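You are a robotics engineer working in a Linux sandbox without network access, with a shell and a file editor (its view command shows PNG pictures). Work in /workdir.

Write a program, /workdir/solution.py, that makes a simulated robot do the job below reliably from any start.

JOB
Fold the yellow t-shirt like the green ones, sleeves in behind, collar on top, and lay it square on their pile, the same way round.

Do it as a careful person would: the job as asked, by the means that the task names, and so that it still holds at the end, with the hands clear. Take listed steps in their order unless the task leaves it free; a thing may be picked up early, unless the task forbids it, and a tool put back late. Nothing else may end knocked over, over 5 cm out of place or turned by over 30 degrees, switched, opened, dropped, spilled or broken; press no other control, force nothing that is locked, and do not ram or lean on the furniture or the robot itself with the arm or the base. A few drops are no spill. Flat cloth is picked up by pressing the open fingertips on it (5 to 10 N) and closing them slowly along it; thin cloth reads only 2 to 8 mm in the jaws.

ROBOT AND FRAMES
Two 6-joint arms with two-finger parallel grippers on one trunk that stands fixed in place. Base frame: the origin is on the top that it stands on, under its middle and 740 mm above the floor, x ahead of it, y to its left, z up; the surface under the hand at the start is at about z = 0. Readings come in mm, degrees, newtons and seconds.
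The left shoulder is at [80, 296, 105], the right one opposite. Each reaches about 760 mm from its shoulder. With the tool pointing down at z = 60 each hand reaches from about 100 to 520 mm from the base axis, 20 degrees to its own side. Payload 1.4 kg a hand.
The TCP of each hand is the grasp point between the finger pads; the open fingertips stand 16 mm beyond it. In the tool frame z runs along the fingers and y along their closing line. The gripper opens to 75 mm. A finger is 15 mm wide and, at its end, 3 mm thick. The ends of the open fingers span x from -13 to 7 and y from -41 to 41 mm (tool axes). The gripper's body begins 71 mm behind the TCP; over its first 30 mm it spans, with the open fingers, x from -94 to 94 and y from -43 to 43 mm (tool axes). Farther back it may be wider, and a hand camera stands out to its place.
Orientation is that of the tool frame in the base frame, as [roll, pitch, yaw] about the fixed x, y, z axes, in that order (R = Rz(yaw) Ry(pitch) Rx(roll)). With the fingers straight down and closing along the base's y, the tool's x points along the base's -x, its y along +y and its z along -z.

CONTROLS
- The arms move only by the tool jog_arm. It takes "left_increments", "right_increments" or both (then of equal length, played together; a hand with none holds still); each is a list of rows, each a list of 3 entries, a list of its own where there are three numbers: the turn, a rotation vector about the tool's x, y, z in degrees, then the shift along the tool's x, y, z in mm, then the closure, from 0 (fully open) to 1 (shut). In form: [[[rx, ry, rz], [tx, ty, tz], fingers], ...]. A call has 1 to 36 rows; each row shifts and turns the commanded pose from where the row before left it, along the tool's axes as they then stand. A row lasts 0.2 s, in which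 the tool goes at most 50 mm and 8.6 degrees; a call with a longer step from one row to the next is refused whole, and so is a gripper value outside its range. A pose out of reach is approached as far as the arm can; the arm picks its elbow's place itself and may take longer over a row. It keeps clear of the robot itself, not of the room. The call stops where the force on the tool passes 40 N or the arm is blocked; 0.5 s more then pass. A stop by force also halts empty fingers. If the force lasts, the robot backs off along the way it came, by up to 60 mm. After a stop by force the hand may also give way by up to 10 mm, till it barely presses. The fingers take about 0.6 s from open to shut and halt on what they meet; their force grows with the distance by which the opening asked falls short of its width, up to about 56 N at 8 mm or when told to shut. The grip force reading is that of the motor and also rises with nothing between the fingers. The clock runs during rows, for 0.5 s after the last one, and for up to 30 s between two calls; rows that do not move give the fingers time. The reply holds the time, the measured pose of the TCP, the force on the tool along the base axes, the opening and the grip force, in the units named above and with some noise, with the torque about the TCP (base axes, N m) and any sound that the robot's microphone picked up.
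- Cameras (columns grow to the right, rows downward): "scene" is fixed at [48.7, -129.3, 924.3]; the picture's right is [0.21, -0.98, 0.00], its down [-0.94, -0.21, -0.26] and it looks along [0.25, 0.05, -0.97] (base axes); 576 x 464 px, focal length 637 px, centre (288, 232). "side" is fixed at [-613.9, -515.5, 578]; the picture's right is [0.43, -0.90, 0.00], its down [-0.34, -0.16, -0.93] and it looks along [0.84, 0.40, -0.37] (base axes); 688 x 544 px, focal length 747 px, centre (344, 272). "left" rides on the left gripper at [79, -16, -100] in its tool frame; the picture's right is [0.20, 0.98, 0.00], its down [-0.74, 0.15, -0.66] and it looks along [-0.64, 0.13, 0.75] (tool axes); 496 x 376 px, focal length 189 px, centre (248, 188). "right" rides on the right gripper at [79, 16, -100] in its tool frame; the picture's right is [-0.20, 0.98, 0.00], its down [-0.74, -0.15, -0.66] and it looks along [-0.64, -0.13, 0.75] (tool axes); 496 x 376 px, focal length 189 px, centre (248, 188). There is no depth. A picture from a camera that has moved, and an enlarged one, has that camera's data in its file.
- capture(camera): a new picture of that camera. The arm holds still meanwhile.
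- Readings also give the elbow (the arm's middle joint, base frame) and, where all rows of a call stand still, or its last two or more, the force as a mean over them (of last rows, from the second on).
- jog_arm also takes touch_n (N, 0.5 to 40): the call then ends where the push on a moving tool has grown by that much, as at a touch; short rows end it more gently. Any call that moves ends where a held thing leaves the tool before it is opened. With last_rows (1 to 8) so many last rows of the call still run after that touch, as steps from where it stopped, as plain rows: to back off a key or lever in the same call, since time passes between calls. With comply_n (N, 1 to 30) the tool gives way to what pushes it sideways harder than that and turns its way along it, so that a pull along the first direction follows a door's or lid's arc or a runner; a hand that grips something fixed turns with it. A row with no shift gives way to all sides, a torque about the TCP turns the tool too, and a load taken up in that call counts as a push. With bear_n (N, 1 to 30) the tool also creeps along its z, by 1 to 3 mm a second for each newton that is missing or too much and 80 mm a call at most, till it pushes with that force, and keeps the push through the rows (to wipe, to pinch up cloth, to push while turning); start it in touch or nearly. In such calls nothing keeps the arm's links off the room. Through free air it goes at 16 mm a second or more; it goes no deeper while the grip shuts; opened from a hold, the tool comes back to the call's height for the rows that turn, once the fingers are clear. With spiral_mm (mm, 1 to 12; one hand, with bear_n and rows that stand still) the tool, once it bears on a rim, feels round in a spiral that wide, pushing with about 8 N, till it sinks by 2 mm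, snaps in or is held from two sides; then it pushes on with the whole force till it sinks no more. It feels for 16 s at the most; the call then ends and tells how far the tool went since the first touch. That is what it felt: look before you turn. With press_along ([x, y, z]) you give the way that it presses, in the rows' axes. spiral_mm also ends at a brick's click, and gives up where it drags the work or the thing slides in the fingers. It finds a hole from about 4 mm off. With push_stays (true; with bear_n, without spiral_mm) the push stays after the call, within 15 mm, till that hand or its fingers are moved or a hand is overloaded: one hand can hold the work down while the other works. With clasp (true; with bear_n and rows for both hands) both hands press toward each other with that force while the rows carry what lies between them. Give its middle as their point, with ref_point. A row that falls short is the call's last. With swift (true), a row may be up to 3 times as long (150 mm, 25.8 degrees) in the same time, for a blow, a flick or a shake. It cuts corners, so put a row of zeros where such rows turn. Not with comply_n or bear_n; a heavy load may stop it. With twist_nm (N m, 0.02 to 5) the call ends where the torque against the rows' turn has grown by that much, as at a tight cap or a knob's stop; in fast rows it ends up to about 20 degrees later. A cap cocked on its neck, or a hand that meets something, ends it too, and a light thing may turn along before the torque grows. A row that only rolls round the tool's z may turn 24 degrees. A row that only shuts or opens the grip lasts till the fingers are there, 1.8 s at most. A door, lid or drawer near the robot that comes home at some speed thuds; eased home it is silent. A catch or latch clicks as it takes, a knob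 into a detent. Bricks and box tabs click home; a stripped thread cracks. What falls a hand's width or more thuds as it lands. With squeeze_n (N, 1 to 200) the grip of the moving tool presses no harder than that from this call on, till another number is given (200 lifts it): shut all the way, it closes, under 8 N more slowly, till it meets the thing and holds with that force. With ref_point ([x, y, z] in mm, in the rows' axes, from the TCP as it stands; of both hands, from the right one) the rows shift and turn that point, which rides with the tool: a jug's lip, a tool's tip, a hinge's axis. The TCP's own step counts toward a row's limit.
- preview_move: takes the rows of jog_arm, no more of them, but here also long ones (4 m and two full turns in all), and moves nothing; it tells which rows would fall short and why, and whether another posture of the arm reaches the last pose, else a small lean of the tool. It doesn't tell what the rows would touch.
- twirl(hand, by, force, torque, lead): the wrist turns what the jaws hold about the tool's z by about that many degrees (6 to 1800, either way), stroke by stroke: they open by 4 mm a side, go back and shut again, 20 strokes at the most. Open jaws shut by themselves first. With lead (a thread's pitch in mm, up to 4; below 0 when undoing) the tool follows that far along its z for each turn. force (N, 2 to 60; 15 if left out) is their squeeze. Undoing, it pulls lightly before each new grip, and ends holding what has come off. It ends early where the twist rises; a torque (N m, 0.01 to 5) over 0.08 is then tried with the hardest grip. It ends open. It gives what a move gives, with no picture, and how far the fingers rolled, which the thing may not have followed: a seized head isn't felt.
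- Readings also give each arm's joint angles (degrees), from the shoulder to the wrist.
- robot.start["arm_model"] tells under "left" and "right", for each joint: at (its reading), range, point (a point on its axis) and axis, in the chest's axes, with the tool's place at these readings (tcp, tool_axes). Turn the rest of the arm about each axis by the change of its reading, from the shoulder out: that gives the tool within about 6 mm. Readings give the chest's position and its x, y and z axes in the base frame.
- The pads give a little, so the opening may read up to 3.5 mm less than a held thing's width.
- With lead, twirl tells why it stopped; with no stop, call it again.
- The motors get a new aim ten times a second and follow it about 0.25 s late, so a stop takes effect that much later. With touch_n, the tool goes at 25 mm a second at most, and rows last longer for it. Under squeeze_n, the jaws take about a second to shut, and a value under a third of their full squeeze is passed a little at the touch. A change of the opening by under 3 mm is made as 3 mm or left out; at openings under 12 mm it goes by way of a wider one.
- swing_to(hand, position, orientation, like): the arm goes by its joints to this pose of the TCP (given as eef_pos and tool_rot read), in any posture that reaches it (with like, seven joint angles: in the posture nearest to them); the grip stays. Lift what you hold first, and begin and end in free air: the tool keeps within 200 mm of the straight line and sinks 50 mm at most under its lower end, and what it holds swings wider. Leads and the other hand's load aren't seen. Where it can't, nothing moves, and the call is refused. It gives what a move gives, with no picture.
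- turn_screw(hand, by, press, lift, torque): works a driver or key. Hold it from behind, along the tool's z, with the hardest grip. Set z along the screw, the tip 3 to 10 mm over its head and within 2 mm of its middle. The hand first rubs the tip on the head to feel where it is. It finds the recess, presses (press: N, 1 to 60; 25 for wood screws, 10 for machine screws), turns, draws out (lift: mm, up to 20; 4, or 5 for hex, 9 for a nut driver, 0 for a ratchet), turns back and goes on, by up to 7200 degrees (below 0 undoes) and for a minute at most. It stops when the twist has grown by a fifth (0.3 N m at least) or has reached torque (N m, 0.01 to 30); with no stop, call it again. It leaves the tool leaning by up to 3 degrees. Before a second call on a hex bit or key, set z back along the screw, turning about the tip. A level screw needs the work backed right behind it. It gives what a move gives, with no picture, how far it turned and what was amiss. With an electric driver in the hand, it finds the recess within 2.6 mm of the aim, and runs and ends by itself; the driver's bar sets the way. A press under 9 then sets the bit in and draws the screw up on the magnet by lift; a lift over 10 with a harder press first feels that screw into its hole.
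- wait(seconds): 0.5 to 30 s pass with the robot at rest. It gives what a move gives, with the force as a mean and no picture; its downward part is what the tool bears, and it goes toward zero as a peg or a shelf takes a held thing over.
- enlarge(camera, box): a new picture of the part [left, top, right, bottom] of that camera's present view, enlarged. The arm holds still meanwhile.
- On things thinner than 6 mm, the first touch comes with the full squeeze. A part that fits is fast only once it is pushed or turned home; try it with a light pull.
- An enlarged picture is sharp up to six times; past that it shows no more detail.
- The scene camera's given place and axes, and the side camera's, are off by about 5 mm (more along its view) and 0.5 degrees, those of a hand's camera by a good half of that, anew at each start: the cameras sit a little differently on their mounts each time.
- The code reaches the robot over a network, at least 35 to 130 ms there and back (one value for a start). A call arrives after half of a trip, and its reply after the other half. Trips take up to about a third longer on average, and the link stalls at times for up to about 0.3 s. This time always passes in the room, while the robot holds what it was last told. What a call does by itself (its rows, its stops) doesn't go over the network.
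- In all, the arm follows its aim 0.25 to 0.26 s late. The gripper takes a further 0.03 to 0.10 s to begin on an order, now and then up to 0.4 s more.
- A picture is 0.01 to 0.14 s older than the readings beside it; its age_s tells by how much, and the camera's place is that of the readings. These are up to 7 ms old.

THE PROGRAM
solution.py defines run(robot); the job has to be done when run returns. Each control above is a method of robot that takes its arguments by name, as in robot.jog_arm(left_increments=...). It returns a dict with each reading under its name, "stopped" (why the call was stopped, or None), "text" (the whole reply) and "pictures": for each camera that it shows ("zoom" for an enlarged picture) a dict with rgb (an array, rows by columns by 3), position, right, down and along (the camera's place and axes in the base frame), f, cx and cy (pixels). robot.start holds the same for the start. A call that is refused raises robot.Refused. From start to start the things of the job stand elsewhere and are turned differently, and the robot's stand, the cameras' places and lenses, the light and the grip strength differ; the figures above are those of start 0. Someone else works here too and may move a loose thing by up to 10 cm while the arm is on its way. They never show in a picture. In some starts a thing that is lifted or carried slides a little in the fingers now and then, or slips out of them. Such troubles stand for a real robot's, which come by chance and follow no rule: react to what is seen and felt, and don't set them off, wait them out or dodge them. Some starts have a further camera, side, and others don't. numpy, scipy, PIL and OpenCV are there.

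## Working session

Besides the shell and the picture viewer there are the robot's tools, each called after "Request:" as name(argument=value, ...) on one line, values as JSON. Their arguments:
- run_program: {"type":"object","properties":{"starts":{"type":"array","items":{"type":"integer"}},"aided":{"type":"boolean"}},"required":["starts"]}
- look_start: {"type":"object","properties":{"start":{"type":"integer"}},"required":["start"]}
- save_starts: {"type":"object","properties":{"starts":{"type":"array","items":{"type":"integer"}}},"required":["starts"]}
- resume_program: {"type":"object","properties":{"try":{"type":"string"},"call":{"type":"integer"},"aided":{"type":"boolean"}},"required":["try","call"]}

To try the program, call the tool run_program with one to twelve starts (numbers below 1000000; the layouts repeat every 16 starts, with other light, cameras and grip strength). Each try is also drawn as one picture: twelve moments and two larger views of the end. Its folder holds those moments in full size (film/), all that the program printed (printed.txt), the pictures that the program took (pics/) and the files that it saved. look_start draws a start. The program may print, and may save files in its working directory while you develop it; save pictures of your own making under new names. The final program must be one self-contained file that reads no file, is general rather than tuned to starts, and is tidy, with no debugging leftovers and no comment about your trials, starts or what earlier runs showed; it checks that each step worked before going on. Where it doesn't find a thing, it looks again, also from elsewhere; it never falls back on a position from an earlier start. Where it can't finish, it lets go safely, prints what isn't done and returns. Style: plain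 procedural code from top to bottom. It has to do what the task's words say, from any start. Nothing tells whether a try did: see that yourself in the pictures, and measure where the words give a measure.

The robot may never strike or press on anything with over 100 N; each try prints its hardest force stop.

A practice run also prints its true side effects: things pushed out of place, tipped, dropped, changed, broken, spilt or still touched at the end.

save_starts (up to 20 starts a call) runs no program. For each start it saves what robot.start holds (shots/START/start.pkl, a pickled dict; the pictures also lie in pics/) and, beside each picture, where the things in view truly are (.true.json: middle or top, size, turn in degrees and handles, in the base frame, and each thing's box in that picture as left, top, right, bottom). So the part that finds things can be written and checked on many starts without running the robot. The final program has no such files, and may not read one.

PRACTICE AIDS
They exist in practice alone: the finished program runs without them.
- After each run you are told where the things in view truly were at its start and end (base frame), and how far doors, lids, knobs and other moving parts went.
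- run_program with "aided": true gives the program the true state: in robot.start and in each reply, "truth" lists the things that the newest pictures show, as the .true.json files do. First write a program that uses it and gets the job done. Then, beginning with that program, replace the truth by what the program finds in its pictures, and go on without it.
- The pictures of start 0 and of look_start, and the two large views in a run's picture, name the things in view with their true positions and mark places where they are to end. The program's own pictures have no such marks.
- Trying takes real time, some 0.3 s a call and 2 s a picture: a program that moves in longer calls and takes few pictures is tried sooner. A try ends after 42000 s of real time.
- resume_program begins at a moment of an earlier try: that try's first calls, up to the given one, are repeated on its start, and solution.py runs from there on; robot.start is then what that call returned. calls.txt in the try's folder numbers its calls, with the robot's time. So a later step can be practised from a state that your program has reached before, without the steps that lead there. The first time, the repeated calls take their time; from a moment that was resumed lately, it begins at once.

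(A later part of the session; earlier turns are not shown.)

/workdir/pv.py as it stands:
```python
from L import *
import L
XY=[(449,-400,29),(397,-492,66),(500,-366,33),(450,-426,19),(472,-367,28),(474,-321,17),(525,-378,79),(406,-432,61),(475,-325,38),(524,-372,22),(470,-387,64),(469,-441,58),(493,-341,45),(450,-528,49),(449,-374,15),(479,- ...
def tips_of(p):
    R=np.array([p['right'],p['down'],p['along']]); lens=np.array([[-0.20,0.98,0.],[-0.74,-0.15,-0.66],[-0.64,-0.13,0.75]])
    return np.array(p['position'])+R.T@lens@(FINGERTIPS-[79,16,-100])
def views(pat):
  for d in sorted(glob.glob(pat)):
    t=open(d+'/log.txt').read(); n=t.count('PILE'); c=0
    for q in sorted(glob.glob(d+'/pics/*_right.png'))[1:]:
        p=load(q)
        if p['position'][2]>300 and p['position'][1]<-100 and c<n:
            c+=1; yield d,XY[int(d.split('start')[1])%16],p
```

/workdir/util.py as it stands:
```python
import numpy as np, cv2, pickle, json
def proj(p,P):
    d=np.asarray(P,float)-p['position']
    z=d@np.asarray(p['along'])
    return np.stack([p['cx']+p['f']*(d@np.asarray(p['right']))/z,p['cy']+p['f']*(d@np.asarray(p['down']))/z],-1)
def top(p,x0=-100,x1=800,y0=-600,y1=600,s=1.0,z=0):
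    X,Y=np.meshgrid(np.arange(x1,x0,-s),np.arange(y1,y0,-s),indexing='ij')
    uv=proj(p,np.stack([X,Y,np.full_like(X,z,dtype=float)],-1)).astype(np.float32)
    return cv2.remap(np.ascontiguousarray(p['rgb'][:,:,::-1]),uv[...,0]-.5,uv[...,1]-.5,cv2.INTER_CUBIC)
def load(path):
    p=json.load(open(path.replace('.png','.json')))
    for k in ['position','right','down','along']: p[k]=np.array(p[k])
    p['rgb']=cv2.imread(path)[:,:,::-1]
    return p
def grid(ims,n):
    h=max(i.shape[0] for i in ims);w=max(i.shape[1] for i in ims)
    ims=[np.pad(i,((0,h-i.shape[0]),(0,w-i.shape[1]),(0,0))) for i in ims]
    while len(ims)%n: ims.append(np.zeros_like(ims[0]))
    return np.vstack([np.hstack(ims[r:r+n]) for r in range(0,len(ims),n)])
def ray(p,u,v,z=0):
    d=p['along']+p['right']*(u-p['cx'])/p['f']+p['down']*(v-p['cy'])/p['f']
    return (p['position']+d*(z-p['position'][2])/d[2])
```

```bash
cd /workdir && cat parts/60_fold.py parts/70_stack.py parts/80_job.py
```

```text
# ---------------------------------------------------------------- folding
# The sides are folded in a little farther at the hem, so that the lower half stays hidden behind the upper.

SHORT = 20.0


def crease_at(stations):
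    """How far from the body's middle line the sides are folded."""
    return np.interp(stations, [0.0, 385.0], [78.0, 85.0])


def places_on(body, stations, offsets):
    """Places at stations along the body's middle line and offsets to the left of it."""
    return body["hem"] + np.stack(np.broadcast_arrays(stations, offsets), -1) @ frame_of(body["axis"])


def side_edge(shirt, body, side, stations):
    """How far from the body's middle line the cloth ends on one side (1 left of the axis, -1 right)."""
    return np.nan_to_num(side * edges_along(shirt["points"], body["hem"], body["axis"], stations)[:, int(side > 0)])


def hem_edge(shirt, body, offset):
    """The station at which the cloth begins, at an offset to the left of the body's middle line."""
    starts = edges_along(shirt["points"], body["hem"], -left_of(body["axis"]), np.array([-6.0, 0.0, 6.0]) - offset)[:, 0]
    return np.median(np.nan_to_num(starts))


def near_hem(shirt, body, side):
    """The place on one side's edge that lies a finger's width from the hem: its station and its offset."""
    offset = side_edge(shirt, body, side, [28.0])[0]
    station = np.clip(hem_edge(shirt, body, side * (offset - 20.0)) + 18.0, 5.0, 60.0)
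    return station, side_edge(shirt, body, side, [station])[0]


def on_sleeve(shirt, body, side):
    """The place on one sleeve's edge by which it takes the shoulder along: its station and its offset."""
    stations = np.arange(280.0, 345.0, 5.0)
    offsets = side_edge(shirt, body, side, stations)
    near_mast = np.maximum(118.0 - np.linalg.norm(places_on(body, stations, side * (offsets - 10.0)), axis=1), 0.0)
    best = np.argmax(offsets + 0.6 * stations - 5.0 * near_mast)
    return stations[best], offsets[best]


def draw_to_crease(robot, hands, crease, out, near):
    """Draws a held flap on until its fold lies on the crease's places; each hand minds the places this near to it."""
    for first in (True, False):
        shirt = shirt_in(scene_picture(robot), least=0.05)
        past = reach_past(shirt, crease, out) if shirt else np.full(len(crease), np.nan)
        more = {}
        for hand in hands:
            mine = np.isfinite(past) & (np.abs((crease - aim[hand][:2]) @ left_of(out)) < near)
            more[hand] = np.clip(2.0 * np.median(past[mine]), -8.0, 60.0) if mine.sum() > 3 else SHORT * first
        log("  past", last["time"], np.nan_to_num(past[::2], nan=99).round().astype(int).tolist(), np.round(list(more.values())))  # DEV
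        if first or max(more.values()) > 8.0:
            if not carry(robot, {h: [changed(aim[h], aim[h][:2] - more[h] * out, aim[h][2] - 8.0 * first)] for h in hands}, 80.0):
                return False
    return True


def to_fold_in(shirt, body, side):
    """The places on one side's edge by which it has to be folded in: hand -> (station, offset)."""
    stations = np.arange(15.0, body["length"] - 30.0, 5.0)
    offsets = side_edge(shirt, body, side, stations)
    excess = offsets - crease_at(stations)
    log("STRIP", last["time"], side, offsets[::4].round().astype(int).tolist(), excess.max().round())  # DEV
    if np.percentile(excess, 30.0) > 40.0:
        return {"left": near_hem(shirt, body, side), "right": on_sleeve(shirt, body, side)}
    k = np.argmax(excess)
    return {"left" if stations[k] < 200.0 else "right": (stations[k], offsets[k])} if excess[k] > 18.0 else {}


def fold_in(robot, body, side, places):
    """Folds one side's edge in over the back. places: hand -> (station, offset) on that edge."""
    out = side * left_of(body["axis"])
    wishes = {h: (places_on(body, station, side * (offset - 20.0)), heading(out), 30.0, None) for h, (station, offset) in places.items()}
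    held = take_hold(robot, grips_for(wishes), {hand: -out for hand in places}, depth=20.0)
    if held is None:
        return
    routes = {}
    for hand, (station, offset) in places.items():
        hold, depth = held[hand]
        beyond = offset - crease_at(station)
        step = max(2.0 * (beyond - depth) - SHORT * (1.0 if station < 200.0 else 1.8), beyond + 10.0)
        routes[hand] = arc(hand, hold, -step * out, 18.0 if station < 200.0 else 22.0, 0.42, 30.0)
    stations = np.arange(20.0, 380.0, 10.0)
    if carry(robot, routes, 140.0) and draw_to_crease(robot, places, places_on(body, stations, side * crease_at(stations)), out, 110.0):
        let_go(robot, {hand: -18.0 * out for hand in places}, gap=20.0)


def fold_sides(robot, shirt, body):
    """Folds both sides with their sleeves in behind. Returns the strip as it is seen, or None if it is not straight."""
    for folds_left in range(5, -1, -1):
        side, places = max(((side, to_fold_in(shirt, body, side)) for side in (-1.0, 1.0)), key=lambda wish: len(wish[1]))
        if not places or not folds_left:
            break
        fold_in(robot, body, side, places)
        shirt = look(robot)
    stations = np.arange(200.0, 370.0, 10.0)
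    width = np.median(side_edge(shirt, body, -1.0, stations) + side_edge(shirt, body, 1.0, stations))
    return shirt if not places and width > FOLDED[1] - 36.0 else None


def fold_hem_up(robot, strip, body):
    """Folds the strip's lower part up over its back."""
    axis, across = body["axis"], left_of(body["axis"])
    stations = np.arange(250.0, 370.0, 10.0)
    chest = 0.5 * np.median(side_edge(strip, body, 1.0, stations) - side_edge(strip, body, -1.0, stations))
    crease = np.percentile((strip["points"] - body["hem"]) @ axis, 99.5) - FOLDED[0]
    (_, left_edge), (station, right_edge) = near_hem(strip, body, -1.0), near_hem(strip, body, 1.0)
    start = hem_edge(strip, body, 20.0 - left_edge)
    places = {"left": places_on(body, start + 22.0, 20.0 - left_edge), "right": places_on(body, station, right_edge - 22.0)}
    log("HALF", last["time"], round(chest), round(crease), round(start), round(left_edge), round(station), round(right_edge))  # DEV
    wishes = {h: (places[h], heading(way), 15.0, places[h] + 320.0 * axis) for h, way in (("left", axis), ("right", across))}
    held = take_hold(robot, grips_for(wishes), {"left": axis, "right": -across}, depth=22.0)
    if held is None:
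        return
    routes = {}
    for hand, begin, spread in (("left", start + held["left"][1], -4.0), ("right", station, 9.0)):
        step = (2.0 * (crease - begin) - 3.0 * SHORT) * axis + (chest - 0.5 * (right_edge - left_edge) + spread) * across
        routes[hand] = arc(hand, held[hand][0], step, 38.0, 0.4, 20.0)
    routes = next((r for r in (leaned_apart(routes, gap) for gap in (40.0, 55.0, 70.0)) if can_follow(robot, r)), leaned_apart(routes))
    if carry(robot, routes, 170.0) and draw_to_crease(robot, SIDE, places_on(body, crease, np.arange(-66.0, 67.0, 6.0)), -axis, 55.0):
        show("  half")  # DEV
        let_go(robot, {"left": 16.0 * axis, "right": 14.0 * across + 4.0 * axis}, gap=20.0)


def fold_up(robot, shirt, body):
    """Folds the flat shirt. Returns how it is seen then and its box, or None if it has not come out neat."""
    shirt = fold_sides(robot, shirt, body)
    if shirt is None:
        return None
    for _ in range(2):
        fold_hem_up(robot, shirt, body)
        shirt = look(robot)
        box = box_of(shirt, body["axis"])
        boxed(box)  # DEV
        if box["size"][0] < body["length"] - 30.0:
            break
    neat = (np.abs(box["size"] - FOLDED + [2.0, 8.0]) < [28.0, 26.0]).all() and box["fill"] > 0.88 and box["out"] < 20.0
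    return (shirt, box) if neat or room["lenient"] else None


# ---------------------------------------------------------------- onto the pile
# The folded shirt is hung by its crease, laid down face up and in line with the pile, as far onto it as both
# hands reach, and then drawn home along its diagonal by the right corner of its crease.

def view_of(xy):
    """The pose from which the right hand's camera sees all round a place from above."""
    steps = np.arange(-200.0, 201.0, 50.0)
    ranges = (xy[0] + steps, xy[1] + steps, (170.0, 230.0, 290.0), np.arange(-15.0, 50.0, 15.0), np.arange(-30.0, 31.0, 15.0),
              np.arange(-90.0, 91.0, 45.0), (opening(14.0),))
    poses = np.stack(np.meshgrid(*ranges, indexing="ij"), -1).reshape(-1, 7)
    axes, lens = axes_of("right", poses), room["right lens"]
    rim = np.array([[*(xy + 170.0 * toward(a)), PILE_TOP] for a in np.arange(0.0, 360.0, 30.0)])
    pixels, depth = project(lens, (rim - poses[:, None, :3]) @ axes)
    column, row = np.abs(pixels[..., 0] - lens["cx"]), pixels[..., 1] - lens["cy"]
    seen = (depth > 50.0) & (column < lens["cx"] - 25.0) & (row > 15.0 - lens["cy"]) & (row < np.minimum(0.9 * column - 25.0, 70.0))
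    sight = poses[:, :3] + axes @ lens["position"] - [*xy, PILE_TOP]
    cost = 25.0 * (~seen).sum(1) + np.degrees(np.arccos(sight[:, 2] / np.linalg.norm(sight, axis=1)))
    cost += np.linalg.norm(sight, axis=1) / 20.0 + 0.04 * np.abs(poses[:, 5]) + 0.1 * np.abs(poses[:, 4])
    poses = poses[np.argsort(cost)[:6000]]
    return poses[np.argmax(slack("right", poses) >= 4.0)]


def look_from(robot, pose):
    """A picture of the right hand's camera from a pose."""
    move(robot, {"right": route_to("right", pose, 150.0)}, speed=300.0, rest=2)
    reply = robot.capture(camera="right")
    told(reply)  # DEV
    return reply["pictures"]["right"]


def find_pile(robot):
    """The pile, with the pose from which it was seen from above."""
    for guess in (spot(590.0, 60.0), spot(600.0, -130.0), spot(600.0, 250.0), spot(400.0, 100.0)):
        for _ in range(3):
            pose = view_of(guess)
            pile = pile_in(look_from(robot, pose), measured("right")[:3])
            if pile is None:
                break
            if pile["sure"] and np.linalg.norm(pile["middle"] - guess) < 70.0:
                return {**pile, "view": pose}
            guess = pile["middle"]
    raise Unfinished("the pile of green t-shirts can't be seen")


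def take_crease(robot, folded, box, pile):
    """Pinches the folded shirt's crease near its corners. Returns the holds and how far right of its middle the right one is."""
    frame = {"hem": box["middle"], "axis": box["axis"]}
    wishes = {}
    for hand, side in SIDE.items():
        offset = -side * (side_edge(folded, frame, -side, 30.0 - 0.5 * box["size"][:1])[0] - 16.0)
        wishes[hand] = (places_on(frame, hem_edge(folded, frame, offset) + 26.0, offset), heading(box["axis"]), 15.0,
                        spot(400.0, 150.0) if hand == "left" else pile["middle"])
    held = take_hold(robot, grips_for(wishes, 6.0), {hand: box["axis"] for hand in SIDE}, depth=26.0, gap=42.0)
    return held and {hand: hold for hand, (hold, _) in held.items()}, offset


def turning_routes(held, box, corner, axis):
    """Routes that hang the folded shirt by its crease, and routes that then lay it face up along axis.

    The right hand ends over corner."""
    length, apart = box["size"][0] - 8.0, np.linalg.norm(held["left"][:2] - held["right"][:2]) + 5.0
    turn, high = wrap(heading(axis) - heading(-box["axis"])), PILE_TOP + length + 35.0
    ahead = (length + 10.0) * axis
    ahead += np.clip(reach("left", corner + ahead + apart * left_of(axis)) - 730.0, 0.0, 40.0) * left_of(axis)
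    hang, lay = {}, {}
    for hand, hold in held.items():
        end = corner + apart * (hand == "left") * left_of(axis)
        above, beyond = hold[:2] + 70.0 * box["axis"], end + ahead
        hang[hand] = [carried(hand, hold, hold[:2], 22.0, 0.0), carried(hand, hold, hold[:2] + 50.0 * box["axis"], 140.0, 0.6)]
        hang[hand] += [carried(hand, hold, above + share * (beyond - above), high, turn=share * turn) for share in (0.0, 0.5, 1.0)]
        lowest = PILE_TOP + (26.0 if hand == "left" else 36.0)
        lay[hand] = [tipped(hand, carried(hand, hold, end + share * (beyond - end), lowest + share * (high - 15.0 - lowest), turn=turn), -axis, tip)
                     for share, tip in ((1.0, 0.0), (0.5, 10.0), (0.2, 16.0), (0.0, 20.0))]
    return leaned_apart(hang), leaned_apart(lay)


def nearest_turning(robot, held, box, home, diagonal, axis):
    """The turning routes that leave the right hand as little way along the diagonal from home as both arms allow."""
    tried = []
    for way in np.arange(60.0, 381.0, 20.0):
        if reach("left", home + way * diagonal + 145.0 * left_of(axis)) > 668.0 and way < 240.0:
            continue
        hang, lay = turning_routes(held, box, home + way * diagonal, axis)
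        poses = {h: np.array(hang[h][2:] + lay[h]) for h in SIDE}
        margin = min([slack(h, poses[h]).min() for h in SIDE] + [arms_apart(poses["left"], poses["right"]).min() - 26.0])
        log("TURN", way, round(heading(axis)), round(margin), [poses[h][k, :6].round().astype(int).tolist() for k in (2, -1) for h in SIDE])  # DEV
        if margin >= 0.0 and can_follow(robot, {h: hang[h] + lay[h] for h in SIDE}):
            return hang, lay
        tried.append((min(margin, 0.0), hang, lay))
    return max(tried, key=lambda t: t[0])[1:]


def tow(robot, hold, turn, pile, grip):
    """Draws the shirt home by its held corner; the hand's camera tells where the pile's own corner is.

    grip tells how far that corner is held behind the shirt's middle and to the right of it."""
    frame = frame_of(pile["axis"])
    home, way = pile["middle"] - grip @ frame, -unit(grip @ frame)

    def over(xy, height):
        return tipped("right", carried("right", hold, xy, PILE_TOP + height, turn=turn), way, 25.0)

    first = aim["right"][:2] + min((home - aim["right"][:2]) @ way - 60.0, 30.0) * way
    if not carry(robot, {"right": [over(first, 50.0), over(home - 60.0 * way, 50.0)]}, 120.0):
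        return False
    corner = pile_corner(robot.capture(camera="right")["pictures"]["right"], measured("right")[:3], pile["axis"])
    if corner is not None and np.linalg.norm(corner + (PILE_CORNER - grip) @ frame - home) < 45.0:
        log("  corner", (frame @ (corner + (PILE_CORNER - grip) @ frame - home)).round())  # DEV
        home = corner + (PILE_CORNER - grip) @ frame
    for height in (40.0, 22.0):
        log("  tow", (frame @ (home - measured("right")[:2])).round(), measured("right")[:3].round())  # DEV
        if not carry(robot, {"right": [over(aim["right"][:2] + home - measured("right")[:2], height)]}, 90.0):
            return False
    log("  tow", (frame @ (home - measured("right")[:2])).round(), measured("right")[:3].round())  # DEV
    robot.capture(camera="right")  # DEV
    let_go(robot, {"right": 16.0 * way}, gap=24.0, hands=["right"], stay=True)
    return True


def turn_onto_pile(robot, folded, box, pile):
    """Turns the folded shirt face up and lays it on the pile. False if it was not taken or was lost on the way."""
    held, offset = take_crease(robot, folded, box, pile)
    if held is None:
        return False
    grip, frame = np.array([0.5 * box["size"][0] - 8.0, offset]), frame_of(pile["axis"])
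    hang, lay = nearest_turning(robot, held, box, pile["middle"] - grip @ frame, unit(grip @ frame), pile["axis"])
    if not (carry(robot, hang, 200.0, rest=1) and carry(robot, lay, 170.0)):
        return False
    show("  turned")  # DEV
    let_go(robot, {"left": -40.0 * toward(facing("left", aim["left"]))}, gap=24.0, hands=["left"])
    scene_picture(robot)  # DEV
    return tow(robot, held["right"], wrap(heading(pile["axis"]) - heading(-box["axis"])), pile, grip)


def shirt_on(robot, pile):
    """The yellow shirt as it is seen from above the pile, or None."""
    picture = look_from(robot, pile["view"])
    return shirt_in(drooped(picture, measured("right")[:3], pile["droop"]), PILE_TOP + 16.0)


def fault_of(shirt, pile):
    """What is wrong with the way the shirt lies on the pile, or None."""
    if shirt is None:
        return "the t-shirt is not on the pile"
    box, frame = box_of(shirt, pile["axis"]), frame_of(pile["axis"])
    shift, turn = frame @ (box["middle"] - pile["middle"]), wrap(heading(box["axis"]) - heading(pile["axis"]))
    boxed(box); log("FINAL", shift.round(), round(turn), box["size"].round())  # DEV
    if not face_up(shirt) or (box["middle"] - shirt["print"].mean(0)) @ pile["axis"] < 10.0:
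        return "the t-shirt is not the same way round as the others"
    if (np.abs(box["size"] - FOLDED) > 25.0).any() or box["fill"] < 0.86 or box["out"] > 16.0:
        return "the t-shirt is not folded neatly to the size of the others"
    if (np.abs(shift) + 0.5 * np.abs(box["size"] - FOLDED) > 25.0).any() or abs(turn) > 10.0:
        return "the t-shirt does not lie square on the pile"
    return None


def take_off(robot, shirt, pile):
    """Lifts the shirt off the pile, as far as it lies on it, and lays it on the table."""
    local = np.abs((shirt["points"] - pile["middle"]) @ frame_of(pile["axis"]).T)
    above = shirt["points"][(local < 0.5 * FOLDED - 20.0).all(1)]
    if len(above) * CELL ** 2 < 3000.0:
        return
    xy = above.mean(0)
    grips = grips_for({"right": (xy, facing("right", xy) + 90.0, 45.0, None)}, PILE_TOP + 10.0)
    if take_hold(robot, grips, {"right": pile["axis"]}) and carry(robot, {"right": [held_at("right", xy, 400.0)]}, 200.0):
        draw_out(robot)


# ---------------------------------------------------------------- the job

def get_ready(robot):
    """Takes in how the arms and the cameras stand, and clears the view of the table."""
    last.update(robot.start)
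    for hand in SIDE:
        aim[hand] = measured(hand)
    pictures = robot.start["pictures"]
    room["scene error"] = scene_error(pictures["scene"])
    axes, picture = axes_of("right", aim["right"])[0], pictures["right"]
    room["right lens"] = {**picture, "position": (np.asarray(picture["position"], float) - aim["right"][:3]) @ axes,
                          **{k: np.asarray(picture[k], float) @ axes for k in ("right", "down", "along")}}
    let_go(robot)


def do_job(robot):
    """Spreads, folds and stacks the shirt; begins again from the table while the result is not neat."""
    get_ready(robot)
    room["lenient"] = True  # DEV
    fault, heaped = "the t-shirt is not folded", True
    while last["time"] < PATIENCE:
        folded = fold_up(robot, *spread_out(robot, heaped))
        heaped = False
        if folded is None:
            log("BAD FOLD"); return  # DEV
            continue
        pile = find_pile(robot)
        turn_onto_pile(robot, *folded, pile)
        shirt = shirt_on(robot, pile)
        fault = fault_of(shirt, pile)
        log("FAULT", fault); return  # DEV
        if fault is None:
            return
        if shirt and last["time"] < PATIENCE - 250.0:
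            take_off(robot, shirt, pile)
        elif shirt:
            break
        let_go(robot)
    raise Unfinished(fault)


def run(robot):
    try:
        do_job(robot)
        print("The t-shirt lies folded on the pile.")
    except Unfinished as why:
        log("UNFINISHED", why)  # DEV
        print("Not done:", why)
    let_go(robot)
```

```bash
cd /workdir && cat parts/30_sight.py parts/40_pile.py parts/50_spread.py
```

```text
# ---------------------------------------------------------------- seeing
# Pictures are redrawn as seen from straight above, on one grid over the table.

CELL = 2.0
GRID = np.stack(np.meshgrid(np.arange(-160.0, 800.0, CELL), np.arange(-760.0, 620.0, CELL), indexing="ij"), -1)


def project(picture, points):
    """Pixel (column, row) and depth of points (..., 3)."""
    d = np.asarray(points, float) - picture["position"]
    depth = d @ np.asarray(picture["along"], float)
    scale = picture["f"] / np.maximum(depth, 1.0)
    return np.stack([picture["cx"] + scale * (d @ np.asarray(picture["right"], float)),
                     picture["cy"] + scale * (d @ np.asarray(picture["down"], float))], -1), depth


def sample(picture, xy, z):
    """The picture's colours at places (rows, columns, 2) of a level plane, and which of them it shows."""
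    pixels, depth = project(picture, np.concatenate([xy, np.full(xy.shape[:2] + (1,), float(z))], -1))
    rgb = np.asarray(picture["rgb"], np.float32)
    shown = (depth > 20.0) & (pixels > 1.0).all(-1) & (pixels < np.array(rgb.shape[1::-1]) - 1.0).all(-1)
    pixels = np.clip(pixels - 0.5, -5.0, 5000.0).astype(np.float32)
    return cv2.remap(cv2.GaussianBlur(rgb, (0, 0), 0.8), pixels[..., 0], pixels[..., 1], cv2.INTER_LINEAR), shown


def tints(colours):
    """How yellow and how green colours are, whatever their brightness."""
    r, g, b = np.moveaxis(np.log(colours + 4.0), -1, 0)
    return (g - b) - 0.6 * (r - g), g - r


def largest_patch(mask, least=1.0):
    """The largest patch of a mask, with those that have at least this share of its size."""
    labels, count = ndimage.label(ndimage.binary_opening(mask, iterations=1))
    if not count:
        return np.zeros_like(mask)
    sizes = np.bincount(labels.ravel())[1:]
    return ndimage.binary_fill_holes(np.isin(labels, 1 + np.flatnonzero(sizes >= least * sizes.max())))


def yellow_mask(colours, shown, least):
    """Where the yellow cloth is, told from the bare table round it."""
    yellow, green = tints(colours)
    lit = shown & (colours.max(-1) > 0.3 * np.percentile(colours.max(-1)[shown], 80))
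    warm = lit & (green < -0.03)
    if warm.sum() < 200:
        return np.zeros_like(shown)
    table, cloth = np.percentile(yellow[warm], [20.0, 99.0])
    if cloth - table < 0.2:
        return np.zeros_like(shown)
    for _ in range(3):
        mask = largest_patch(shown & (green < 0.0) & (colours.max(-1) > 25.0) & (yellow > 0.5 * (table + cloth)), least)
        rim = ndimage.binary_dilation(mask, iterations=12) & ~ndimage.binary_dilation(mask, iterations=3) & warm
        if mask.sum() < 50 or rim.sum() < 50:
            break
        table, cloth = np.median(yellow[rim]), np.median(yellow[mask])
    return mask


def outline_of(mask):
    contour = max(cv2.findContours(mask.astype(np.uint8), cv2.RETR_EXTERNAL, cv2.CHAIN_APPROX_NONE)[0], key=len)[:, 0]
    return GRID[contour[:, 1], contour[:, 0]]


def on_table(xy):
    normal, wall = room["wall"]
    return (xy @ normal[:2] < wall - 3.0) & (xy @ normal[:2] > -240.0)


def shirt_in(picture, z=4.0, least=1.0):
    """The places that the yellow shirt and its print cover, its outline, and where the bare table shows; or None."""
    colours, shown = sample(picture, GRID, z)
    shown &= on_table(GRID)
    mask = yellow_mask(colours, shown, least) if shown.any() else shown
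    if mask.sum() * CELL ** 2 < 4000.0:
        return None
    printed = ndimage.binary_opening(mask & (colours[..., 2] > colours[..., 0] + 3.0))
    warmth, light = np.log((colours[..., 0] + 4.0) / (colours[..., 2] + 4.0)), colours.max(-1)
    bare = shown & ~mask & (warmth > np.median(warmth[shown & ~mask]) - 0.16) & (light > 0.42 * np.median(light[shown]))
    return {"points": GRID[mask], "outline": outline_of(mask), "area": mask.sum() * CELL ** 2, "print": GRID[printed], "bare": bare}


def edges_along(points, origin, axis, stations):
    """The cloth's right and left edges (offsets to the left of an axis) at stations along that axis."""
    along, across = (points - origin) @ axis, (points - origin) @ left_of(axis)
    slices = [across[np.abs(along - v) <= 2.5] for v in stations]
    return np.array([(s.min(), s.max()) if len(s) else (np.nan, np.nan) for s in slices])


def reach_past(shirt, places, out):
    """How far the cloth reaches past places, along out; nan where something hides its edge."""
    past = np.array([edges_along(shirt["points"], place, -left_of(out), [0.0])[0, 1] for place in places])
    cells = np.nan_to_num((places + np.outer(past + 9.0, out) - GRID[0, 0]) / CELL).astype(int)
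    return np.where(shirt["bare"][cells[:, 0], cells[:, 1]], past, np.nan)


def body_frame(shirt, axis):
    """The middle of the hem, the direction to the collar, the width and the length of a shirt that lies flat."""
    points = shirt["points"]
    hem = points.mean(0)
    for _ in range(3):
        hem = hem + axis * np.percentile((points - hem) @ axis, 1.0)
        stations = np.arange(35.0, 230.0, 8.0)
        edges = edges_along(points, hem, axis, stations)
        seen = np.isfinite(edges[:, 0])
        slope, offset = np.polyfit(stations[seen], edges[seen].mean(1), 1)
        hem, axis = hem + offset * left_of(axis), unit(axis + slope * left_of(axis))
    ends = edges_along(points, hem, -left_of(axis), np.arange(-60.0, 61.0, 10.0))
    start = np.nanmedian(ends[:, 0])
    return {"hem": hem + start * axis, "axis": axis, "width": np.nanmedian(edges[:, 1] - edges[:, 0]) + CELL,
            "length": np.nanpercentile(ends[:, 1], 75) - start + CELL}


def box_of(shirt, axis):
    """The rectangle that a folded shirt fills, with how fully it does and how far anything sticks out of it."""
    origin = shirt["points"].mean(0)
    best = None
    for turn in np.arange(-24.0, 25.0, 1.0):
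        way = toward(heading(axis) + turn)
        frame = np.array([way, left_of(way)])
        local = (shirt["points"] - origin) @ frame.T
        low, high = np.percentile(local, [1.5, 98.5], axis=0)
        size = (high - low) / 0.97
        if best is None or size.prod() < best["size"].prod():
            best = {"middle": origin + 0.5 * (low + high) @ frame, "axis": way, "size": size, "fill": shirt["area"] / size.prod(),
                    "out": (np.abs(local - 0.5 * (low + high)) - 0.5 * size).max()}
    return best


def edge_under(picture, tips, inward):
    """How far inside the cloth's edge the point between the fingertips stands, along inward; None if no edge shows."""
    steps = np.arange(-62.0, 62.5, 1.0)
    near = left_of(inward) * np.sign(left_of(inward) @ (np.asarray(picture["position"], float)[:2] - tips[:2]))
    colours, _ = sample(picture, tips[:2] + steps[None, :, None] * inward + np.arange(6.0, 15.0, 2.0)[:, None, None] * near, tips[2] + 2.0)
    yellow = np.median(tints(colours)[0], axis=0)
    yellow = np.clip(yellow, *np.percentile(yellow, [20.0, 80.0]))
    rise = np.convolve(yellow, np.repeat([1.0, -1.0], 12) / 12.0, "valid")
    return -(steps[np.argmax(rise)] + 11.5) if rise.max() > 0.1 else None


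def plate_seen(picture, hand):
    """Where the inner end of an arm's base plate seems to be, and where it is; None if it is out of view."""
    x, y = np.meshgrid(np.arange(-25.0, 145.5, 0.5), np.arange(145.0, 265.5, 0.5), indexing="ij")
    plate = (np.abs(x - foot(hand)[0]) < 35.0) & (y > 200.0)
    colours, shown = sample(picture, np.stack([x, SIDE[hand] * y], -1)[50:-50, 50:-50], 2.0)
    if shown.mean() < 0.3:
        return None
    dark, bright = np.percentile(colours.sum(-1)[shown], [3.0, 80.0])
    vote = shown * np.clip(4.0 * (0.5 * (dark + bright) - colours.sum(-1)) / (bright - dark + 1.0), -1.0, 1.0)
    fit = cv2.matchTemplate(2.0 * plate.astype(np.float32) - 1.0, vote.astype(np.float32), cv2.TM_CCORR) / np.abs(vote).sum()
    if fit.max() < 0.8:
        return None
    shift = 25.0 - 0.5 * np.array(np.unravel_index(np.argmax(fit), fit.shape))
    place = np.array([foot(hand)[0], 200.0 * SIDE[hand], 2.0])
    return place + [shift[0], SIDE[hand] * shift[1], 0.0], place


def remounted(picture, error):
    """The picture with its camera shifted (mm) and turned (degrees) by error."""
    turn = Rot.from_rotvec(error[3:], degrees=True)
    axes = {k: turn.apply(np.array(picture[k], float)) for k in ("right", "down", "along")}
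    return {**picture, **axes, "position": np.asarray(picture["position"], float) + error[:3]}


def scene_error(picture):
    """How the scene camera sits on its mount, judged by the robot's own base plates."""
    marks = [mark for mark in (plate_seen(picture, hand) for hand in SIDE) if mark]

    def misfit(error):
        pixels = [project(remounted(picture, error), true)[0] - project(picture, seen)[0] for seen, true in marks]
        return np.concatenate(pixels + [error / [5.0, 5.0, 8.0, 0.5, 0.5, 0.5]])

    return optimize.least_squares(misfit, np.zeros(6)).x


# ---------------------------------------------------------------- the pile
# A folded shirt is known by its middle and the direction to its collar.

PILE_TOP = 40.0
FOLDED = np.array([228.0, 186.0])
PILE_CORNER = np.array([112.0, 88.0])
HALF_TOP = np.array([[-110.0, 0.0], [-109.0, 76.0], [-99.0, 86.0], [88.0, 89.0], [98.0, 63.0], [110.0, 50.0], [100.0, 24.0], [98.0, 0.0]])


def frame_of(axis):
    return np.array([axis, left_of(axis)])


def rays_to_plane(picture, pixels, z):
    """Where pixels (n, 2) lie on a level plane."""
    slopes = (pixels - [picture["cx"], picture["cy"]]) / picture["f"]
    rays = slopes @ np.array([picture["right"], picture["down"]], float) + picture["along"]
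    position = np.asarray(picture["position"], float)
    return position[:2] + rays[:, :2] * ((z - position[2]) / np.minimum(rays[:, 2:], -1e-3))


def green_mask(colours, shown):
    """Where the green cloth is, and where there is light enough to tell."""
    light = colours.sum(-1)
    r, g, b = np.moveaxis(np.log(colours + 4.0), -1, 0)
    lit = shown & (light > 0.3 * np.percentile(light[shown], 70))
    return (g - r > max(np.percentile((g - r)[lit], 20.0) + 0.14, 0.04)) & (g - b > 0.04), lit


def green_top(picture):
    """The upper face of the pile: places that it covers, places of its print, and pixels of its free edge."""
    colours, shown = sample(picture, GRID, PILE_TOP)
    if (shown & on_table(GRID)).sum() < 5000:
        return None
    greenish, lit = green_mask(colours, shown & on_table(GRID))
    green, light = largest_patch(lit & greenish), colours.sum(-1)
    if green.sum() * CELL ** 2 < 5000.0:
        return None
    blue = lit & (colours[..., 2] > 1.16 * colours[..., 1]) & ndimage.binary_dilation(green, iterations=8)
    top = largest_patch(green & (light > 0.72 * np.median(light[green])) | ndimage.binary_dilation(blue, iterations=2))
    hidden = ~shown | ndimage.binary_opening(~lit & ~greenish, iterations=3)
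    free = top & ~ndimage.binary_erosion(top) & ~ndimage.binary_dilation(hidden, iterations=4)
    if blue.sum() < 30 or free.sum() < 60:
        return None
    return GRID[top], GRID[blue], project(picture, np.column_stack([GRID[free], np.full(free.sum(), PILE_TOP)]))[0][::2]


def pile_corner(picture, tips, axis):
    """Where the right corner of the pile's crease lies, as the fingertips will find it; None if it doesn't show."""
    steps = np.arange(-140.0, 140.0, CELL)
    colours, shown = sample(picture, tips[:2] + steps[:, None, None] * axis + steps[None, :, None] * left_of(axis), PILE_TOP - 4.0)
    greenish, lit = green_mask(colours, shown)
    green = largest_patch(greenish & lit)
    columns = np.flatnonzero(green.any(0))
    if len(columns) < 25:
        return None
    return tips[:2] + np.median(steps[np.argmax(green[:, columns[10:40]], axis=0)]) * axis + steps[columns[0]] * left_of(axis)


def off_outline(points, middle, axis):
    """How far points lie from the outline of a folded shirt."""
    local = np.stack([(points - middle) @ axis, np.abs((points - middle) @ left_of(axis))], 1)
    return segment_distance(local[:, None], HALF_TOP[:-1], HALF_TOP[1:]).min(1)


def drooped(picture, tips, droop):
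    """A hand's picture, with the hand turned about its fingertips (degrees about x and y) and raised (mm) by droop."""
    turn, lever = np.array([droop[0], droop[1], 0.0]), np.asarray(picture["position"], float) - tips
    return remounted(picture, np.concatenate([Rot.from_rotvec(turn, degrees=True).apply(lever) - lever + droop[2] * UP, turn]))


def pile_in(picture, tips):
    """The pile in a hand's picture, as the fingertips will find it, with the hand's droop; None if it doesn't show."""
    top = green_top(picture)
    if top is None:
        return None
    covered, printed, edge = top

    def misfit(x):
        off = off_outline(rays_to_plane(drooped(picture, tips, x[3:]), edge, PILE_TOP), x[:2], toward(x[2]))
        return np.concatenate([off / 4.0, x[3:] / [3.0, 3.0, 10.0]])

    middle = covered.mean(0)
    to_collar = middle - printed.mean(0)
    fits = [optimize.least_squares(misfit, [*middle, heading(to_collar) + turn, 0.0, 0.0, 0.0], loss="soft_l1", f_scale=0.7, max_nfev=25)
            for turn in (-40.0, 0.0, 40.0)]
    x = min(fits, key=lambda fit: fit.cost).x
    sure = np.linalg.norm(to_collar - 43.0 * toward(x[2])) < 15.0 and np.percentile(misfit(x)[:-3], 80) < 1.5 and np.abs(x[3:5]).max() < 10.0
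    log("PILE", last.get("time"), x.round(1), (4.0 * np.percentile(misfit(x)[:-3], 80)).round(1), sure)  # DEV
    return {"middle": x[:2] if sure else middle, "axis": toward(x[2]), "droop": x[3:], "sure": sure}


# ---------------------------------------------------------------- spreading the shirt out
# The shirt is laid face down between the robot and the wall, with its hem toward the wall.

OUT = room["wall"][0][:2]
ALONG = -left_of(OUT)
MIDDLE, HEM, HEM_SPAN = 213.0, 430.0, 282.0
PATIENCE = 900.0


def spot(along, out):
    return along * ALONG + out * OUT


def scene_picture(robot):
    reply = robot.capture(camera="scene")
    told(reply)  # DEV
    return remounted(reply["pictures"]["scene"], room["scene error"])


def look(robot):
    """The yellow shirt as it lies; if the scene camera misses it, the right hand's camera looks round."""
    shirt = shirt_in(scene_picture(robot))
    if shirt is None:
        let_go(robot)
        shirt = shirt_in(scene_picture(robot))
    for along in (MIDDLE, MIDDLE + 250.0, MIDDLE - 200.0):
        if shirt is None:
            shirt = shirt_in(look_from(robot, view_of(spot(along, 200.0))))
    if shirt is None:
        raise Unfinished("the yellow t-shirt can't be seen")
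    return shirt


def face_up(shirt):
    return len(shirt["print"]) * CELL ** 2 > 300.0


def end_of(shirt, way):
    """The shirt's farthest end in a direction."""
    return shirt["outline"][np.argmax(shirt["outline"] @ way)]


def far_end(shirt, hold):
    """Of the ends that lie far from where the shirt was drawn to, the one most to the left."""
    distances = np.linalg.norm(shirt["outline"] - hold, axis=1)
    ends = shirt["outline"][(distances == ndimage.maximum_filter1d(distances, 21, mode="wrap")) & (distances > 0.78 * distances.max())]
    return ends[np.argmax(ends @ left_of(shirt["points"].mean(0) - hold))]


def open_hem(shirt):
    """The hem's corners (hand -> corner) and the way from them to the collar, if the hem lies open; else None."""
    found = []
    for turn in np.arange(-180.0, 180.0, 20.0):
        a, b = (end_of(shirt, toward(heading(OUT) + turn + k)) for k in (39.0, -39.0))
        if not 255.0 < np.linalg.norm(b - a) < 345.0:
            continue
        axis = -left_of(unit(b - a))
        uneven = np.abs(edges_along(shirt["points"], 0.5 * (a + b), -left_of(axis), np.arange(-110.0, 111.0, 10.0))[:, 0])
        askew = np.abs(edges_along(shirt["points"], 0.5 * (a + b), axis, [50.0, 90.0, 130.0]) - [-153.0, 153.0])
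        if (uneven < 35.0).all() and (askew < 45.0).all():
            cost = uneven.mean() + 0.5 * askew.mean() + 0.1 * min(abs(turn), 90.0)
            found.append((cost, dict(zip(SIDE, sorted((a, b), key=lambda p: -p[1]))), axis))
    return min(found, key=lambda f: f[0])[1:] if found and shirt["area"] > 80000.0 else None


def lies_flat(shirt, least_width):
    """The body's frame if the shirt lies spread out and face down where it can be folded, else None."""
    if shirt["area"] < 400.0 * least_width or face_up(shirt):
        return None
    body = body_frame(shirt, -OUT)
    widths = np.diff(edges_along(shirt["points"], body["hem"], body["axis"], np.arange(40.0, 230.0, 20.0)))
    log("  flat", round(shirt["area"] / 1e3), round(body["width"]), round(body["length"]), np.abs(widths - body["width"]).max().round(), (body["hem"] @ np.array([ALONG, OUT]).T).round(), round(heading(-body["axis"])))  # DEV
    in_place = abs(body["hem"] @ ALONG - MIDDLE) < 30.0 and abs(body["hem"] @ OUT - HEM) < 28.0 and -body["axis"] @ OUT > 0.985
    whole = least_width < body["width"] < 340.0 and 405.0 < body["length"] < 450.0 and (np.abs(widths - body["width"]) < 24.0).all()
    return body if in_place and whole else None


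def take_ends(robot, shirt, ends):
    """Pinches the shirt just inside ends of it (hand -> end). False if a hand gets no hold."""
    inward = {h: unit(shirt["points"][np.linalg.norm(shirt["points"] - end, axis=1) < 60.0].mean(0) - end) for h, end in ends.items()}
    wishes = {h: (end + 22.0 * inward[h], heading(inward[h]), 90.0, None) for h, end in ends.items()}
    return take_hold(robot, grips_for(wishes), inward) is not None


def take_loose_end(robot, shirt):
    """Pinches the loose end that lies over a heap at its deepest notch: lightly, and deeper if the hand stays empty."""
    sides = spatial.ConvexHull(shirt["outline"]).equations
    depths = -(shirt["outline"] @ sides[:, :2].T + sides[:, 2])
    notch = np.argmax(depths.min(1))
    inward = -sides[np.argmin(depths[notch]), :2]
    xy = shirt["outline"][notch] + 19.0 * inward
    for z in (18.0, 12.0, 6.0):
        grips = grips_for({"right": (xy, facing("right", xy) + 90.0, 45.0, None)}, z)
        if grips and pinch(robot, grips, {"right": inward}, gap=45.0, clear=60.0, press=False) and holds("right"):
            return True
        let_go(robot, gap=40.0, hands=["right"], stay=True)
    return False


def draw_out(robot):
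    """Hangs the shirt from the right hand and lays it down long, so that its far end lies before the left hand."""
    ways = [(aim["right"][:2], max(aim["right"][2], 120.0)), (spot(235.0, 174.0), 420.0), (spot(172.0, 253.0), 510.0),
            (spot(95.0, 360.0), 490.0), (spot(371.0, -21.0), 25.0)]
    return carry(robot, {"right": [held_at("right", xy, z) for xy, z in ways]}, 260.0)


def take_lowest_end(robot, shirt):
    """Draws a crumpled shirt out by any end that the right hand gets hold of, and takes the end that hung lowest."""
    ends = (end_of(shirt, toward(heading(ALONG) + turn)) for turn in (0.0, 60.0, -60.0, 120.0, 180.0))
    if not any(take_ends(robot, shirt, {"right": end}) for end in ends) or not draw_out(robot):
        return False
    hold = aim["right"][:2]
    let_go(robot)
    shirt = look(robot)
    return take_ends(robot, shirt, {"right": far_end(shirt, hold)})


def span():
    return np.linalg.norm(measured("left")[:2] - measured("right")[:2])


def abreast(width, *places):
    """Routes that keep the hands side by side, a width apart, through places (way out from the robot, height)."""
    return {h: [held_at(h, spot(MIDDLE - 0.5 * s * width, out), z) for out, z in places] for h, s in SIDE.items()}


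def lay_by_ends(robot, shirt, ends):
    """Takes ends of the shirt (hand -> end), hangs it taut between the hands and lays it down toward the robot."""
    if not take_ends(robot, shirt, ends):
        return
    width = np.clip(span() - 20.0, 220.0, 410.0)
    if not carry(robot, abreast(width, (275.0, 300.0), (400.0, 380.0), (420.0, 360.0)), 240.0, rest=2):
        return
    lag = width - span()
    while width < 400.0 and width - span() < lag + 16.0:
        width += 20.0
        if not carry(robot, abreast(width, (420.0, 360.0)), 120.0):
            return
        log("  widen", round(width), round(span()))  # DEV
    width = min(width, span() + lag)
    routes = abreast(width, (395.0, 340.0))
    if carry(robot, {h: routes[h] + end for h, end in abreast(width - 20.0, (115.0, 22.0)).items()}, 260.0):
        let_go(robot)


def lay_by_hem(robot, corners, axis):
    """Hangs the shirt from its hem's corners (hand -> corner) and lays it down away from the robot."""
    inward = {h: unit(unit(corners[OTHER[h]] - corners[h]) + axis) for h in SIDE}
    held = take_hold(robot, grips_for({h: (corners[h] + 22.0 * inward[h], heading(axis), 90.0, None) for h in SIDE}), inward)
    if held is None:
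        return
    routes = abreast(HEM_SPAN, (250.0, 400.0), (75.0, 480.0))
    if not carry(robot, {h: [held_at(h, aim[h][:2] + 20.0 * axis, 80.0)] + routes[h] for h in SIDE}, 260.0, rest=2):
        return
    routes = abreast(HEM_SPAN, (HEM - 420.0, 450.0), (HEM - 36.0, 48.0), (HEM - 16.0, 12.0))
    for hand, route in routes.items():
        hold = held[hand][0]
        for pose in route[1:]:
            pose[2] += hold[2] + max(droop_of(hand, pose) - droop_of(hand, hold), 0.0)
    if carry(robot, routes, 260.0):
        let_go(robot, {hand: 8.0 * OUT for hand in SIDE})


def next_ends(shirt, laid_by_hem):
    """The two ends by which a shirt that lies partly open is to be hung next."""
    ends = {h: end_of(shirt, -s * ALONG - 0.4 * OUT) for h, s in SIDE.items()}
    if not laid_by_hem:
        apex = end_of(shirt, OUT)
        return {**ends, "left" if apex @ ALONG < MIDDLE else "right": apex}
    return {"left": end_of(shirt, OUT - ALONG), "right": ends["left"]} if face_up(shirt) else ends


def spread_out(robot, heaped):
    """Brings the shirt to lie flat and face down. Returns how it is seen and its body's frame."""
    lays = []
    while last["time"] < PATIENCE:
        shirt = look(robot)
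        body = lies_flat(shirt, 298.0 if lays.count("hem") < 2 else 285.0)
        log("LOOK", last["time"], "area", round(shirt["area"] / 1e3), "print", len(shirt["print"]), lays)  # DEV
        if body:
            return shirt, body
        hem, laid_by_hem = open_hem(shirt), lays[-1:] == ["hem"]
        if hem and lays[-2:] != ["hem", "hem"] and not (laid_by_hem and face_up(shirt)):
            lays.append("hem")
            lay_by_hem(robot, *hem)
        elif 0 < lays.count("ends") < 4 and shirt["area"] > 50000.0:
            lays.append("ends")
            lay_by_ends(robot, shirt, next_ends(shirt, laid_by_hem))
        elif (heaped and take_loose_end(robot, shirt) or take_lowest_end(robot, shirt)) and draw_out(robot):
            lays = ["ends"]
            shirt = look(robot)
            lay_by_ends(robot, shirt, {"left": far_end(shirt, aim["right"][:2])})
        heaped = False
        let_go(robot)
    raise Unfinished("the t-shirt would not spread out flat")
```

```bash
cd /workdir && cat sv2.py fv.py ed.py L.py; ls runs | tail -15; ls runs/019_start32 runs/019_start32/pics; cat runs/019_start32/log.txt | cut -c1-260 | tail -40
```

```text
import sys,glob,re,json
from util import *
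OUT=np.array([.70,.714]); AL=np.array([.714,-.70])
def tt(p,t0,t1,n0,n1,s=1.25,z=8):
    N,T=np.meshgrid(np.arange(n1,n0,-s),np.arange(t0,t1,s),indexing='ij')
    P=np.concatenate([N[...,None]*OUT+T[...,None]*AL,np.full(N.shape+(1,),z)],-1)
    uv=proj(p,P).astype(np.float32)
    return cv2.remap(np.ascontiguousarray(p['rgb'][:,:,::-1]),uv[...,0]-.5,uv[...,1]-.5,cv2.INTER_CUBIC)
def scenes(b,k): return [f for f in sorted(glob.glob(f'runs/{b}_start{k}/pics/*_scene.png')) if '/000_' not in f]
def sheet(b,ks,idx=None,cols=8,box=(-40,480,-40,520),s=2.2,out='v/a.png'):
    rows=[]
    for k in ks:
        fs=scenes(b,k); sel=fs if idx is None else [fs[i] if -len(fs)<=i<len(fs) else None for i in idx]
        ims=[]
        for f in sel:
            if f is None: ims.append(np.zeros((10,10,3),np.uint8)); continue
            im=tt(load(f),*box,s); cv2.putText(im,f'{k} '+f.split('/')[-1][:3],(3,14),0,0.5,(0,0,255),1); ims.append(im)
        while idx is None and len(ims)%cols: ims.append(np.zeros((10,10,3),np.uint8))
        rows+=ims
    cv2.imwrite(out,grid(rows,cols))
from L import *
import L,sys
from pv import XY,tips_of
from sv2 import scenes, tt
def final_view(d,s=1.25,half=190):
    t=open(d+'/log.txt').read(); m=re.findall(r'PILE \S+ \[([^\]]*)\] \S+ True',t)
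    if not m or 'FINAL' not in t: return None
    x=np.array(m[-1].split(),float); p=load(sorted(glob.glob(d+'/pics/*_right.png'))[-1]); p=drooped(p,tips_of(p),x[3:])
    ax=toward(x[2]); u=np.arange(half,-half,-s); xy=x[:2]+u[:,None,None]*ax+u[None,:,None]*left_of(ax)
    im=sample(p,xy,56.)[0][:,:,::-1].astype(np.uint8).copy(); c=half/s
    for e,col in ((0,(255,0,0)),(25,(0,0,255))): cv2.rectangle(im,(int(c-(94.5+e)/s),int(c-(114.5+e)/s)),(int(c+(94.5+e)/s),int(c+(114.5+e)/s)),col,1)
    cv2.putText(im,d.split('start')[1],(3,16),0,0.6,(0,0,255),2); return im
def pack_view(d,s=1.25):
    k=d.split('start')[1]; b=d[5:8]; fs=scenes(b,k)
    return [tt(load(f),23,403,-60,320,s) for f in fs[-3:-1]]
if __name__=='__main__':
    ims=[]
    for d in sorted(glob.glob(f'runs/{sys.argv[1]}_start*')):
        im=final_view(d)
        if im is not None: ims.append(im)
    cv2.imwrite('v/a.png',grid(ims,5 if len(ims)<11 else 4))
import re
def sub(path, old, new, count=1):
    s=open(path).read(); assert old in s, (path, old[:60]); open(path,'w').write(s.replace(old,new,count))
def subdef(path, name, new):
    s=open(path).read(); m=re.search(r'^def '+name+r'\(.*?(?=^def |^[A-Z_]+ = |^# ---|\Z)', s, re.S|re.M); assert m, name
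    tail='\n\n' if m.end()<len(s) else ''
    open(path,'w').write(s[:m.start()]+(new.strip('\n')+'\n'+tail if new else '')+s[m.end():])
A,H,S,P,SP,F,ST,J=['parts/'+n+'.py' for n in '10_arm 20_hands 30_sight 40_pile 50_spread 60_fold 70_stack 80_job'.split()]
import glob,re,pickle,json,numpy as np,cv2
from util import load,grid,top
exec(''.join(open(f).read() for f in sorted(glob.glob('/workdir/parts/[0-7]*.py'))))
def log(*a): print(*a)
def start(i): return pickle.load(open(f'/workdir/shots/{i}/start.pkl','rb'))
def zooms(run): return sorted(glob.glob(f'/workdir/runs/{run}/pics/*zoom.png'))
018_start25
018_start26
018_start27
019_start32
019_start33
019_start34
019_start35
019_start36
019_start37
019_start38
019_start39
019_start40
019_start41
019_start42
019_start43
runs/019_start32:
calls.txt
film
film.png
log.txt
pics
printed.txt
solution.py

runs/019_start32/pics:
000_left.json
000_left.png
000_right.json
000_right.png
000_scene.json
000_scene.png
000_side.json
000_side.png
002_scene.json
002_scene.png
009_scene.json
009_scene.png
021_scene.json
021_scene.png
032_scene.json
032_scene.png
035_left.json
035_left.png
036_right.json
036_right.png
039_right.json
039_right.png
043_scene.json
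043_scene.png
045_scene.json
045_scene.png
050_scene.json
050_scene.png
054_left.json
054_left.png
055_right.json
055_right.png
057_left.json
057_left.png
058_right.json
058_right.png
062_scene.json
062_scene.png
064_scene.json
064_scene.png
069_scene.json
069_scene.png
073_left.json
073_left.png
074_right.json
074_right.png
076_left.json
076_left.png
077_right.json
077_right.png
079_right.json
079_right.png
084_scene.json
084_scene.png
086_scene.json
086_scene.png
091_scene.json
091_scene.png
093_right.json
093_right.png
097_left.json
097_left.png
098_right.json
098_right.png
107_scene.json
107_scene.png
109_right.json
109_right.png
112_right.json
112_right.png
117_right.json
117_right.png
   truth [[[444,162,21],[472,122,16],[288,-68,11],[182,-28,22]],[161,-141,2],0.48,39,[[218,-197,9],[499,109,15],[405,209,13],[106,-66,11]]]
  past 89.5 [-6, -2, 1, 2, 4, 5, 7, 7, 7, 6, 6, 5, 3, 4, 4, 4, 5, 4] [4. 8.]
   truth [[[439,168,22],[469,136,21],[285,-63,12],[182,-28,22]],[162,-141,2],0.49,36,[[106,-66,11],[215,-194,12],[501,110,13],[398,212,13]]]
STRIP 94.9 -1.0 [78, 79, 77, 77, 79, 79, 80, 80, 82, 82, 82, 82, 79, 81, 82, 84, 87, 88, 90, 90] 6.0
STRIP 94.9 1.0 [73, 77, 80, 81, 84, 85, 88, 88, 88, 88, 88, 88, 88, 86, 86, 85, 86, 84, 83, 81] 8.0
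HALF 94.9 1 192 -7 78 11 71
  hover 99.1 l [398,207,13,33,-16,20] e[-15,6,-7] gap 35.3 r [497,98,51,38,9,-12] e[1,-8,11] gap 37.8
  edge left -8.5 [432. 196.  12.]
  edge right -21.5 [502. 105.  13.]
  edge left 2.5 [421. 189.  12.]
  edge right 11.5 [480. 127.  12.]
  edge right -44.5 [479. 124.  12.]
  pinch 107.5 l [424,176,12,43,-17,22] e[28,-1,24] gap 3.1 r [479,132,11,44,10,-12] e[20,10,28] gap 2.5
  preview []
ARMS 22.0 0 15 [[402, 177, 2, 38, -18, 20], [461, 127, 1, 38, 15, -8]]
   truth [[[211,-77,57],[246,-67,53],[296,-53,10],[196,-16,12]],[176,-133,2],0.27,64,[[223,-185,5],[379,-48,9],[275,82,17],[119,-58,11]]]
  past 111.6 [14, 14, 14, 14, 14, 14, 14, 13, 10, 8, 5, 4] [28. 21.]
   truth [[[204,-108,27],[235,-80,41],[294,-56,10],[194,-21,12]],[175,-133,2],0.26,55,[[222,-185,4],[375,-53,12],[261,77,14],[118,-59,11]]]
  past 113.0 [9, 9, 7, 7, 7, 6, 6, 4, 1, 0, -2, -3] [14.  4.]
  half 114.0 l [178,-68,45,4,32,-10] e[7,-1,3] gap 3.1 r [243,-105,42,22,29,-1] e[0,4,0] gap 2.5
   truth [[[201,-110,20],[195,-114,38],[293,-58,11],[193,-22,12]],[173,-134,2],0.26,59,[[219,-187,4],[375,-54,11],[261,76,13],[117,-60,11]]]
BOX 123.4 [245. -57.] -139 [219. 171.] 1.0 10
   truth [[[201,-110,20],[195,-114,38],[293,-58,11],[193,-22,12]],[173,-134,2],0.26,59,[[219,-187,4],[375,-54,11],[261,76,13],[117,-60,11]]]
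PILE 126.8 [ 473.3 -392.2   28.4    0.1   -3.7   15.3] 1.8 True
  hover 130.5 l [266,75,24,26,1,-2] e[-9,9,-2] gap 40.9 r [362,-45,32,-1,19,90] e[-3,-5,6] gap 41.5
  edge left 1.5 [283.  56.  12.]
  edge right 10.5 [367. -41.  11.]
  pinch 134.0 l [279,40,11,34,2,-2] e[18,-10,18] gap 2.8 r [357,-43,9,3,22,91] e[9,11,20] gap 6.5
TURN 120.0 28 0 [[603, -171, 286, 87, 0, 21], [667, -288, 286, 62, 13, 62], [409, -277, 66, 58, 20, 3], [473, -393, 76, 12, 17, 52]]
  preview []
  turned 141.6 l [408,-276,82,58,18,4] e[-1,1,16] gap 2.5 r [467,-390,71,9,17,53] e[-5,3,-5] gap 5.0
   truth [[[515,-238,8],[594,-365,6],[520,-341,60],[492,-224,11]],[605,-275,2],0.25,90,[[471,-409,45],[634,-350,4],[554,-188,4],[392,-282,51]]]
  corner [-16.   6.]
  tow [-67. -25.] [ 446. -447.   92.]
  tow [-1. -2.] [ 399. -499.   76.]
  tow [-0. -3.] [ 398. -499.   66.]
   truth [[[464,-279,46],[554,-430,48],[450,-435,59],[437,-279,42]],[556,-358,43],0.3,83,[[389,-513,63],[583,-442,49],[504,-268,63],[324,-364,55]]]
BOX 155.9 [ 467. -379.] 21 [232. 226.] 0.94 12
FINAL [ 1. 15.] -7 [232. 226.]
FAULT the t-shirt is not folded neatly to the size of the others
```

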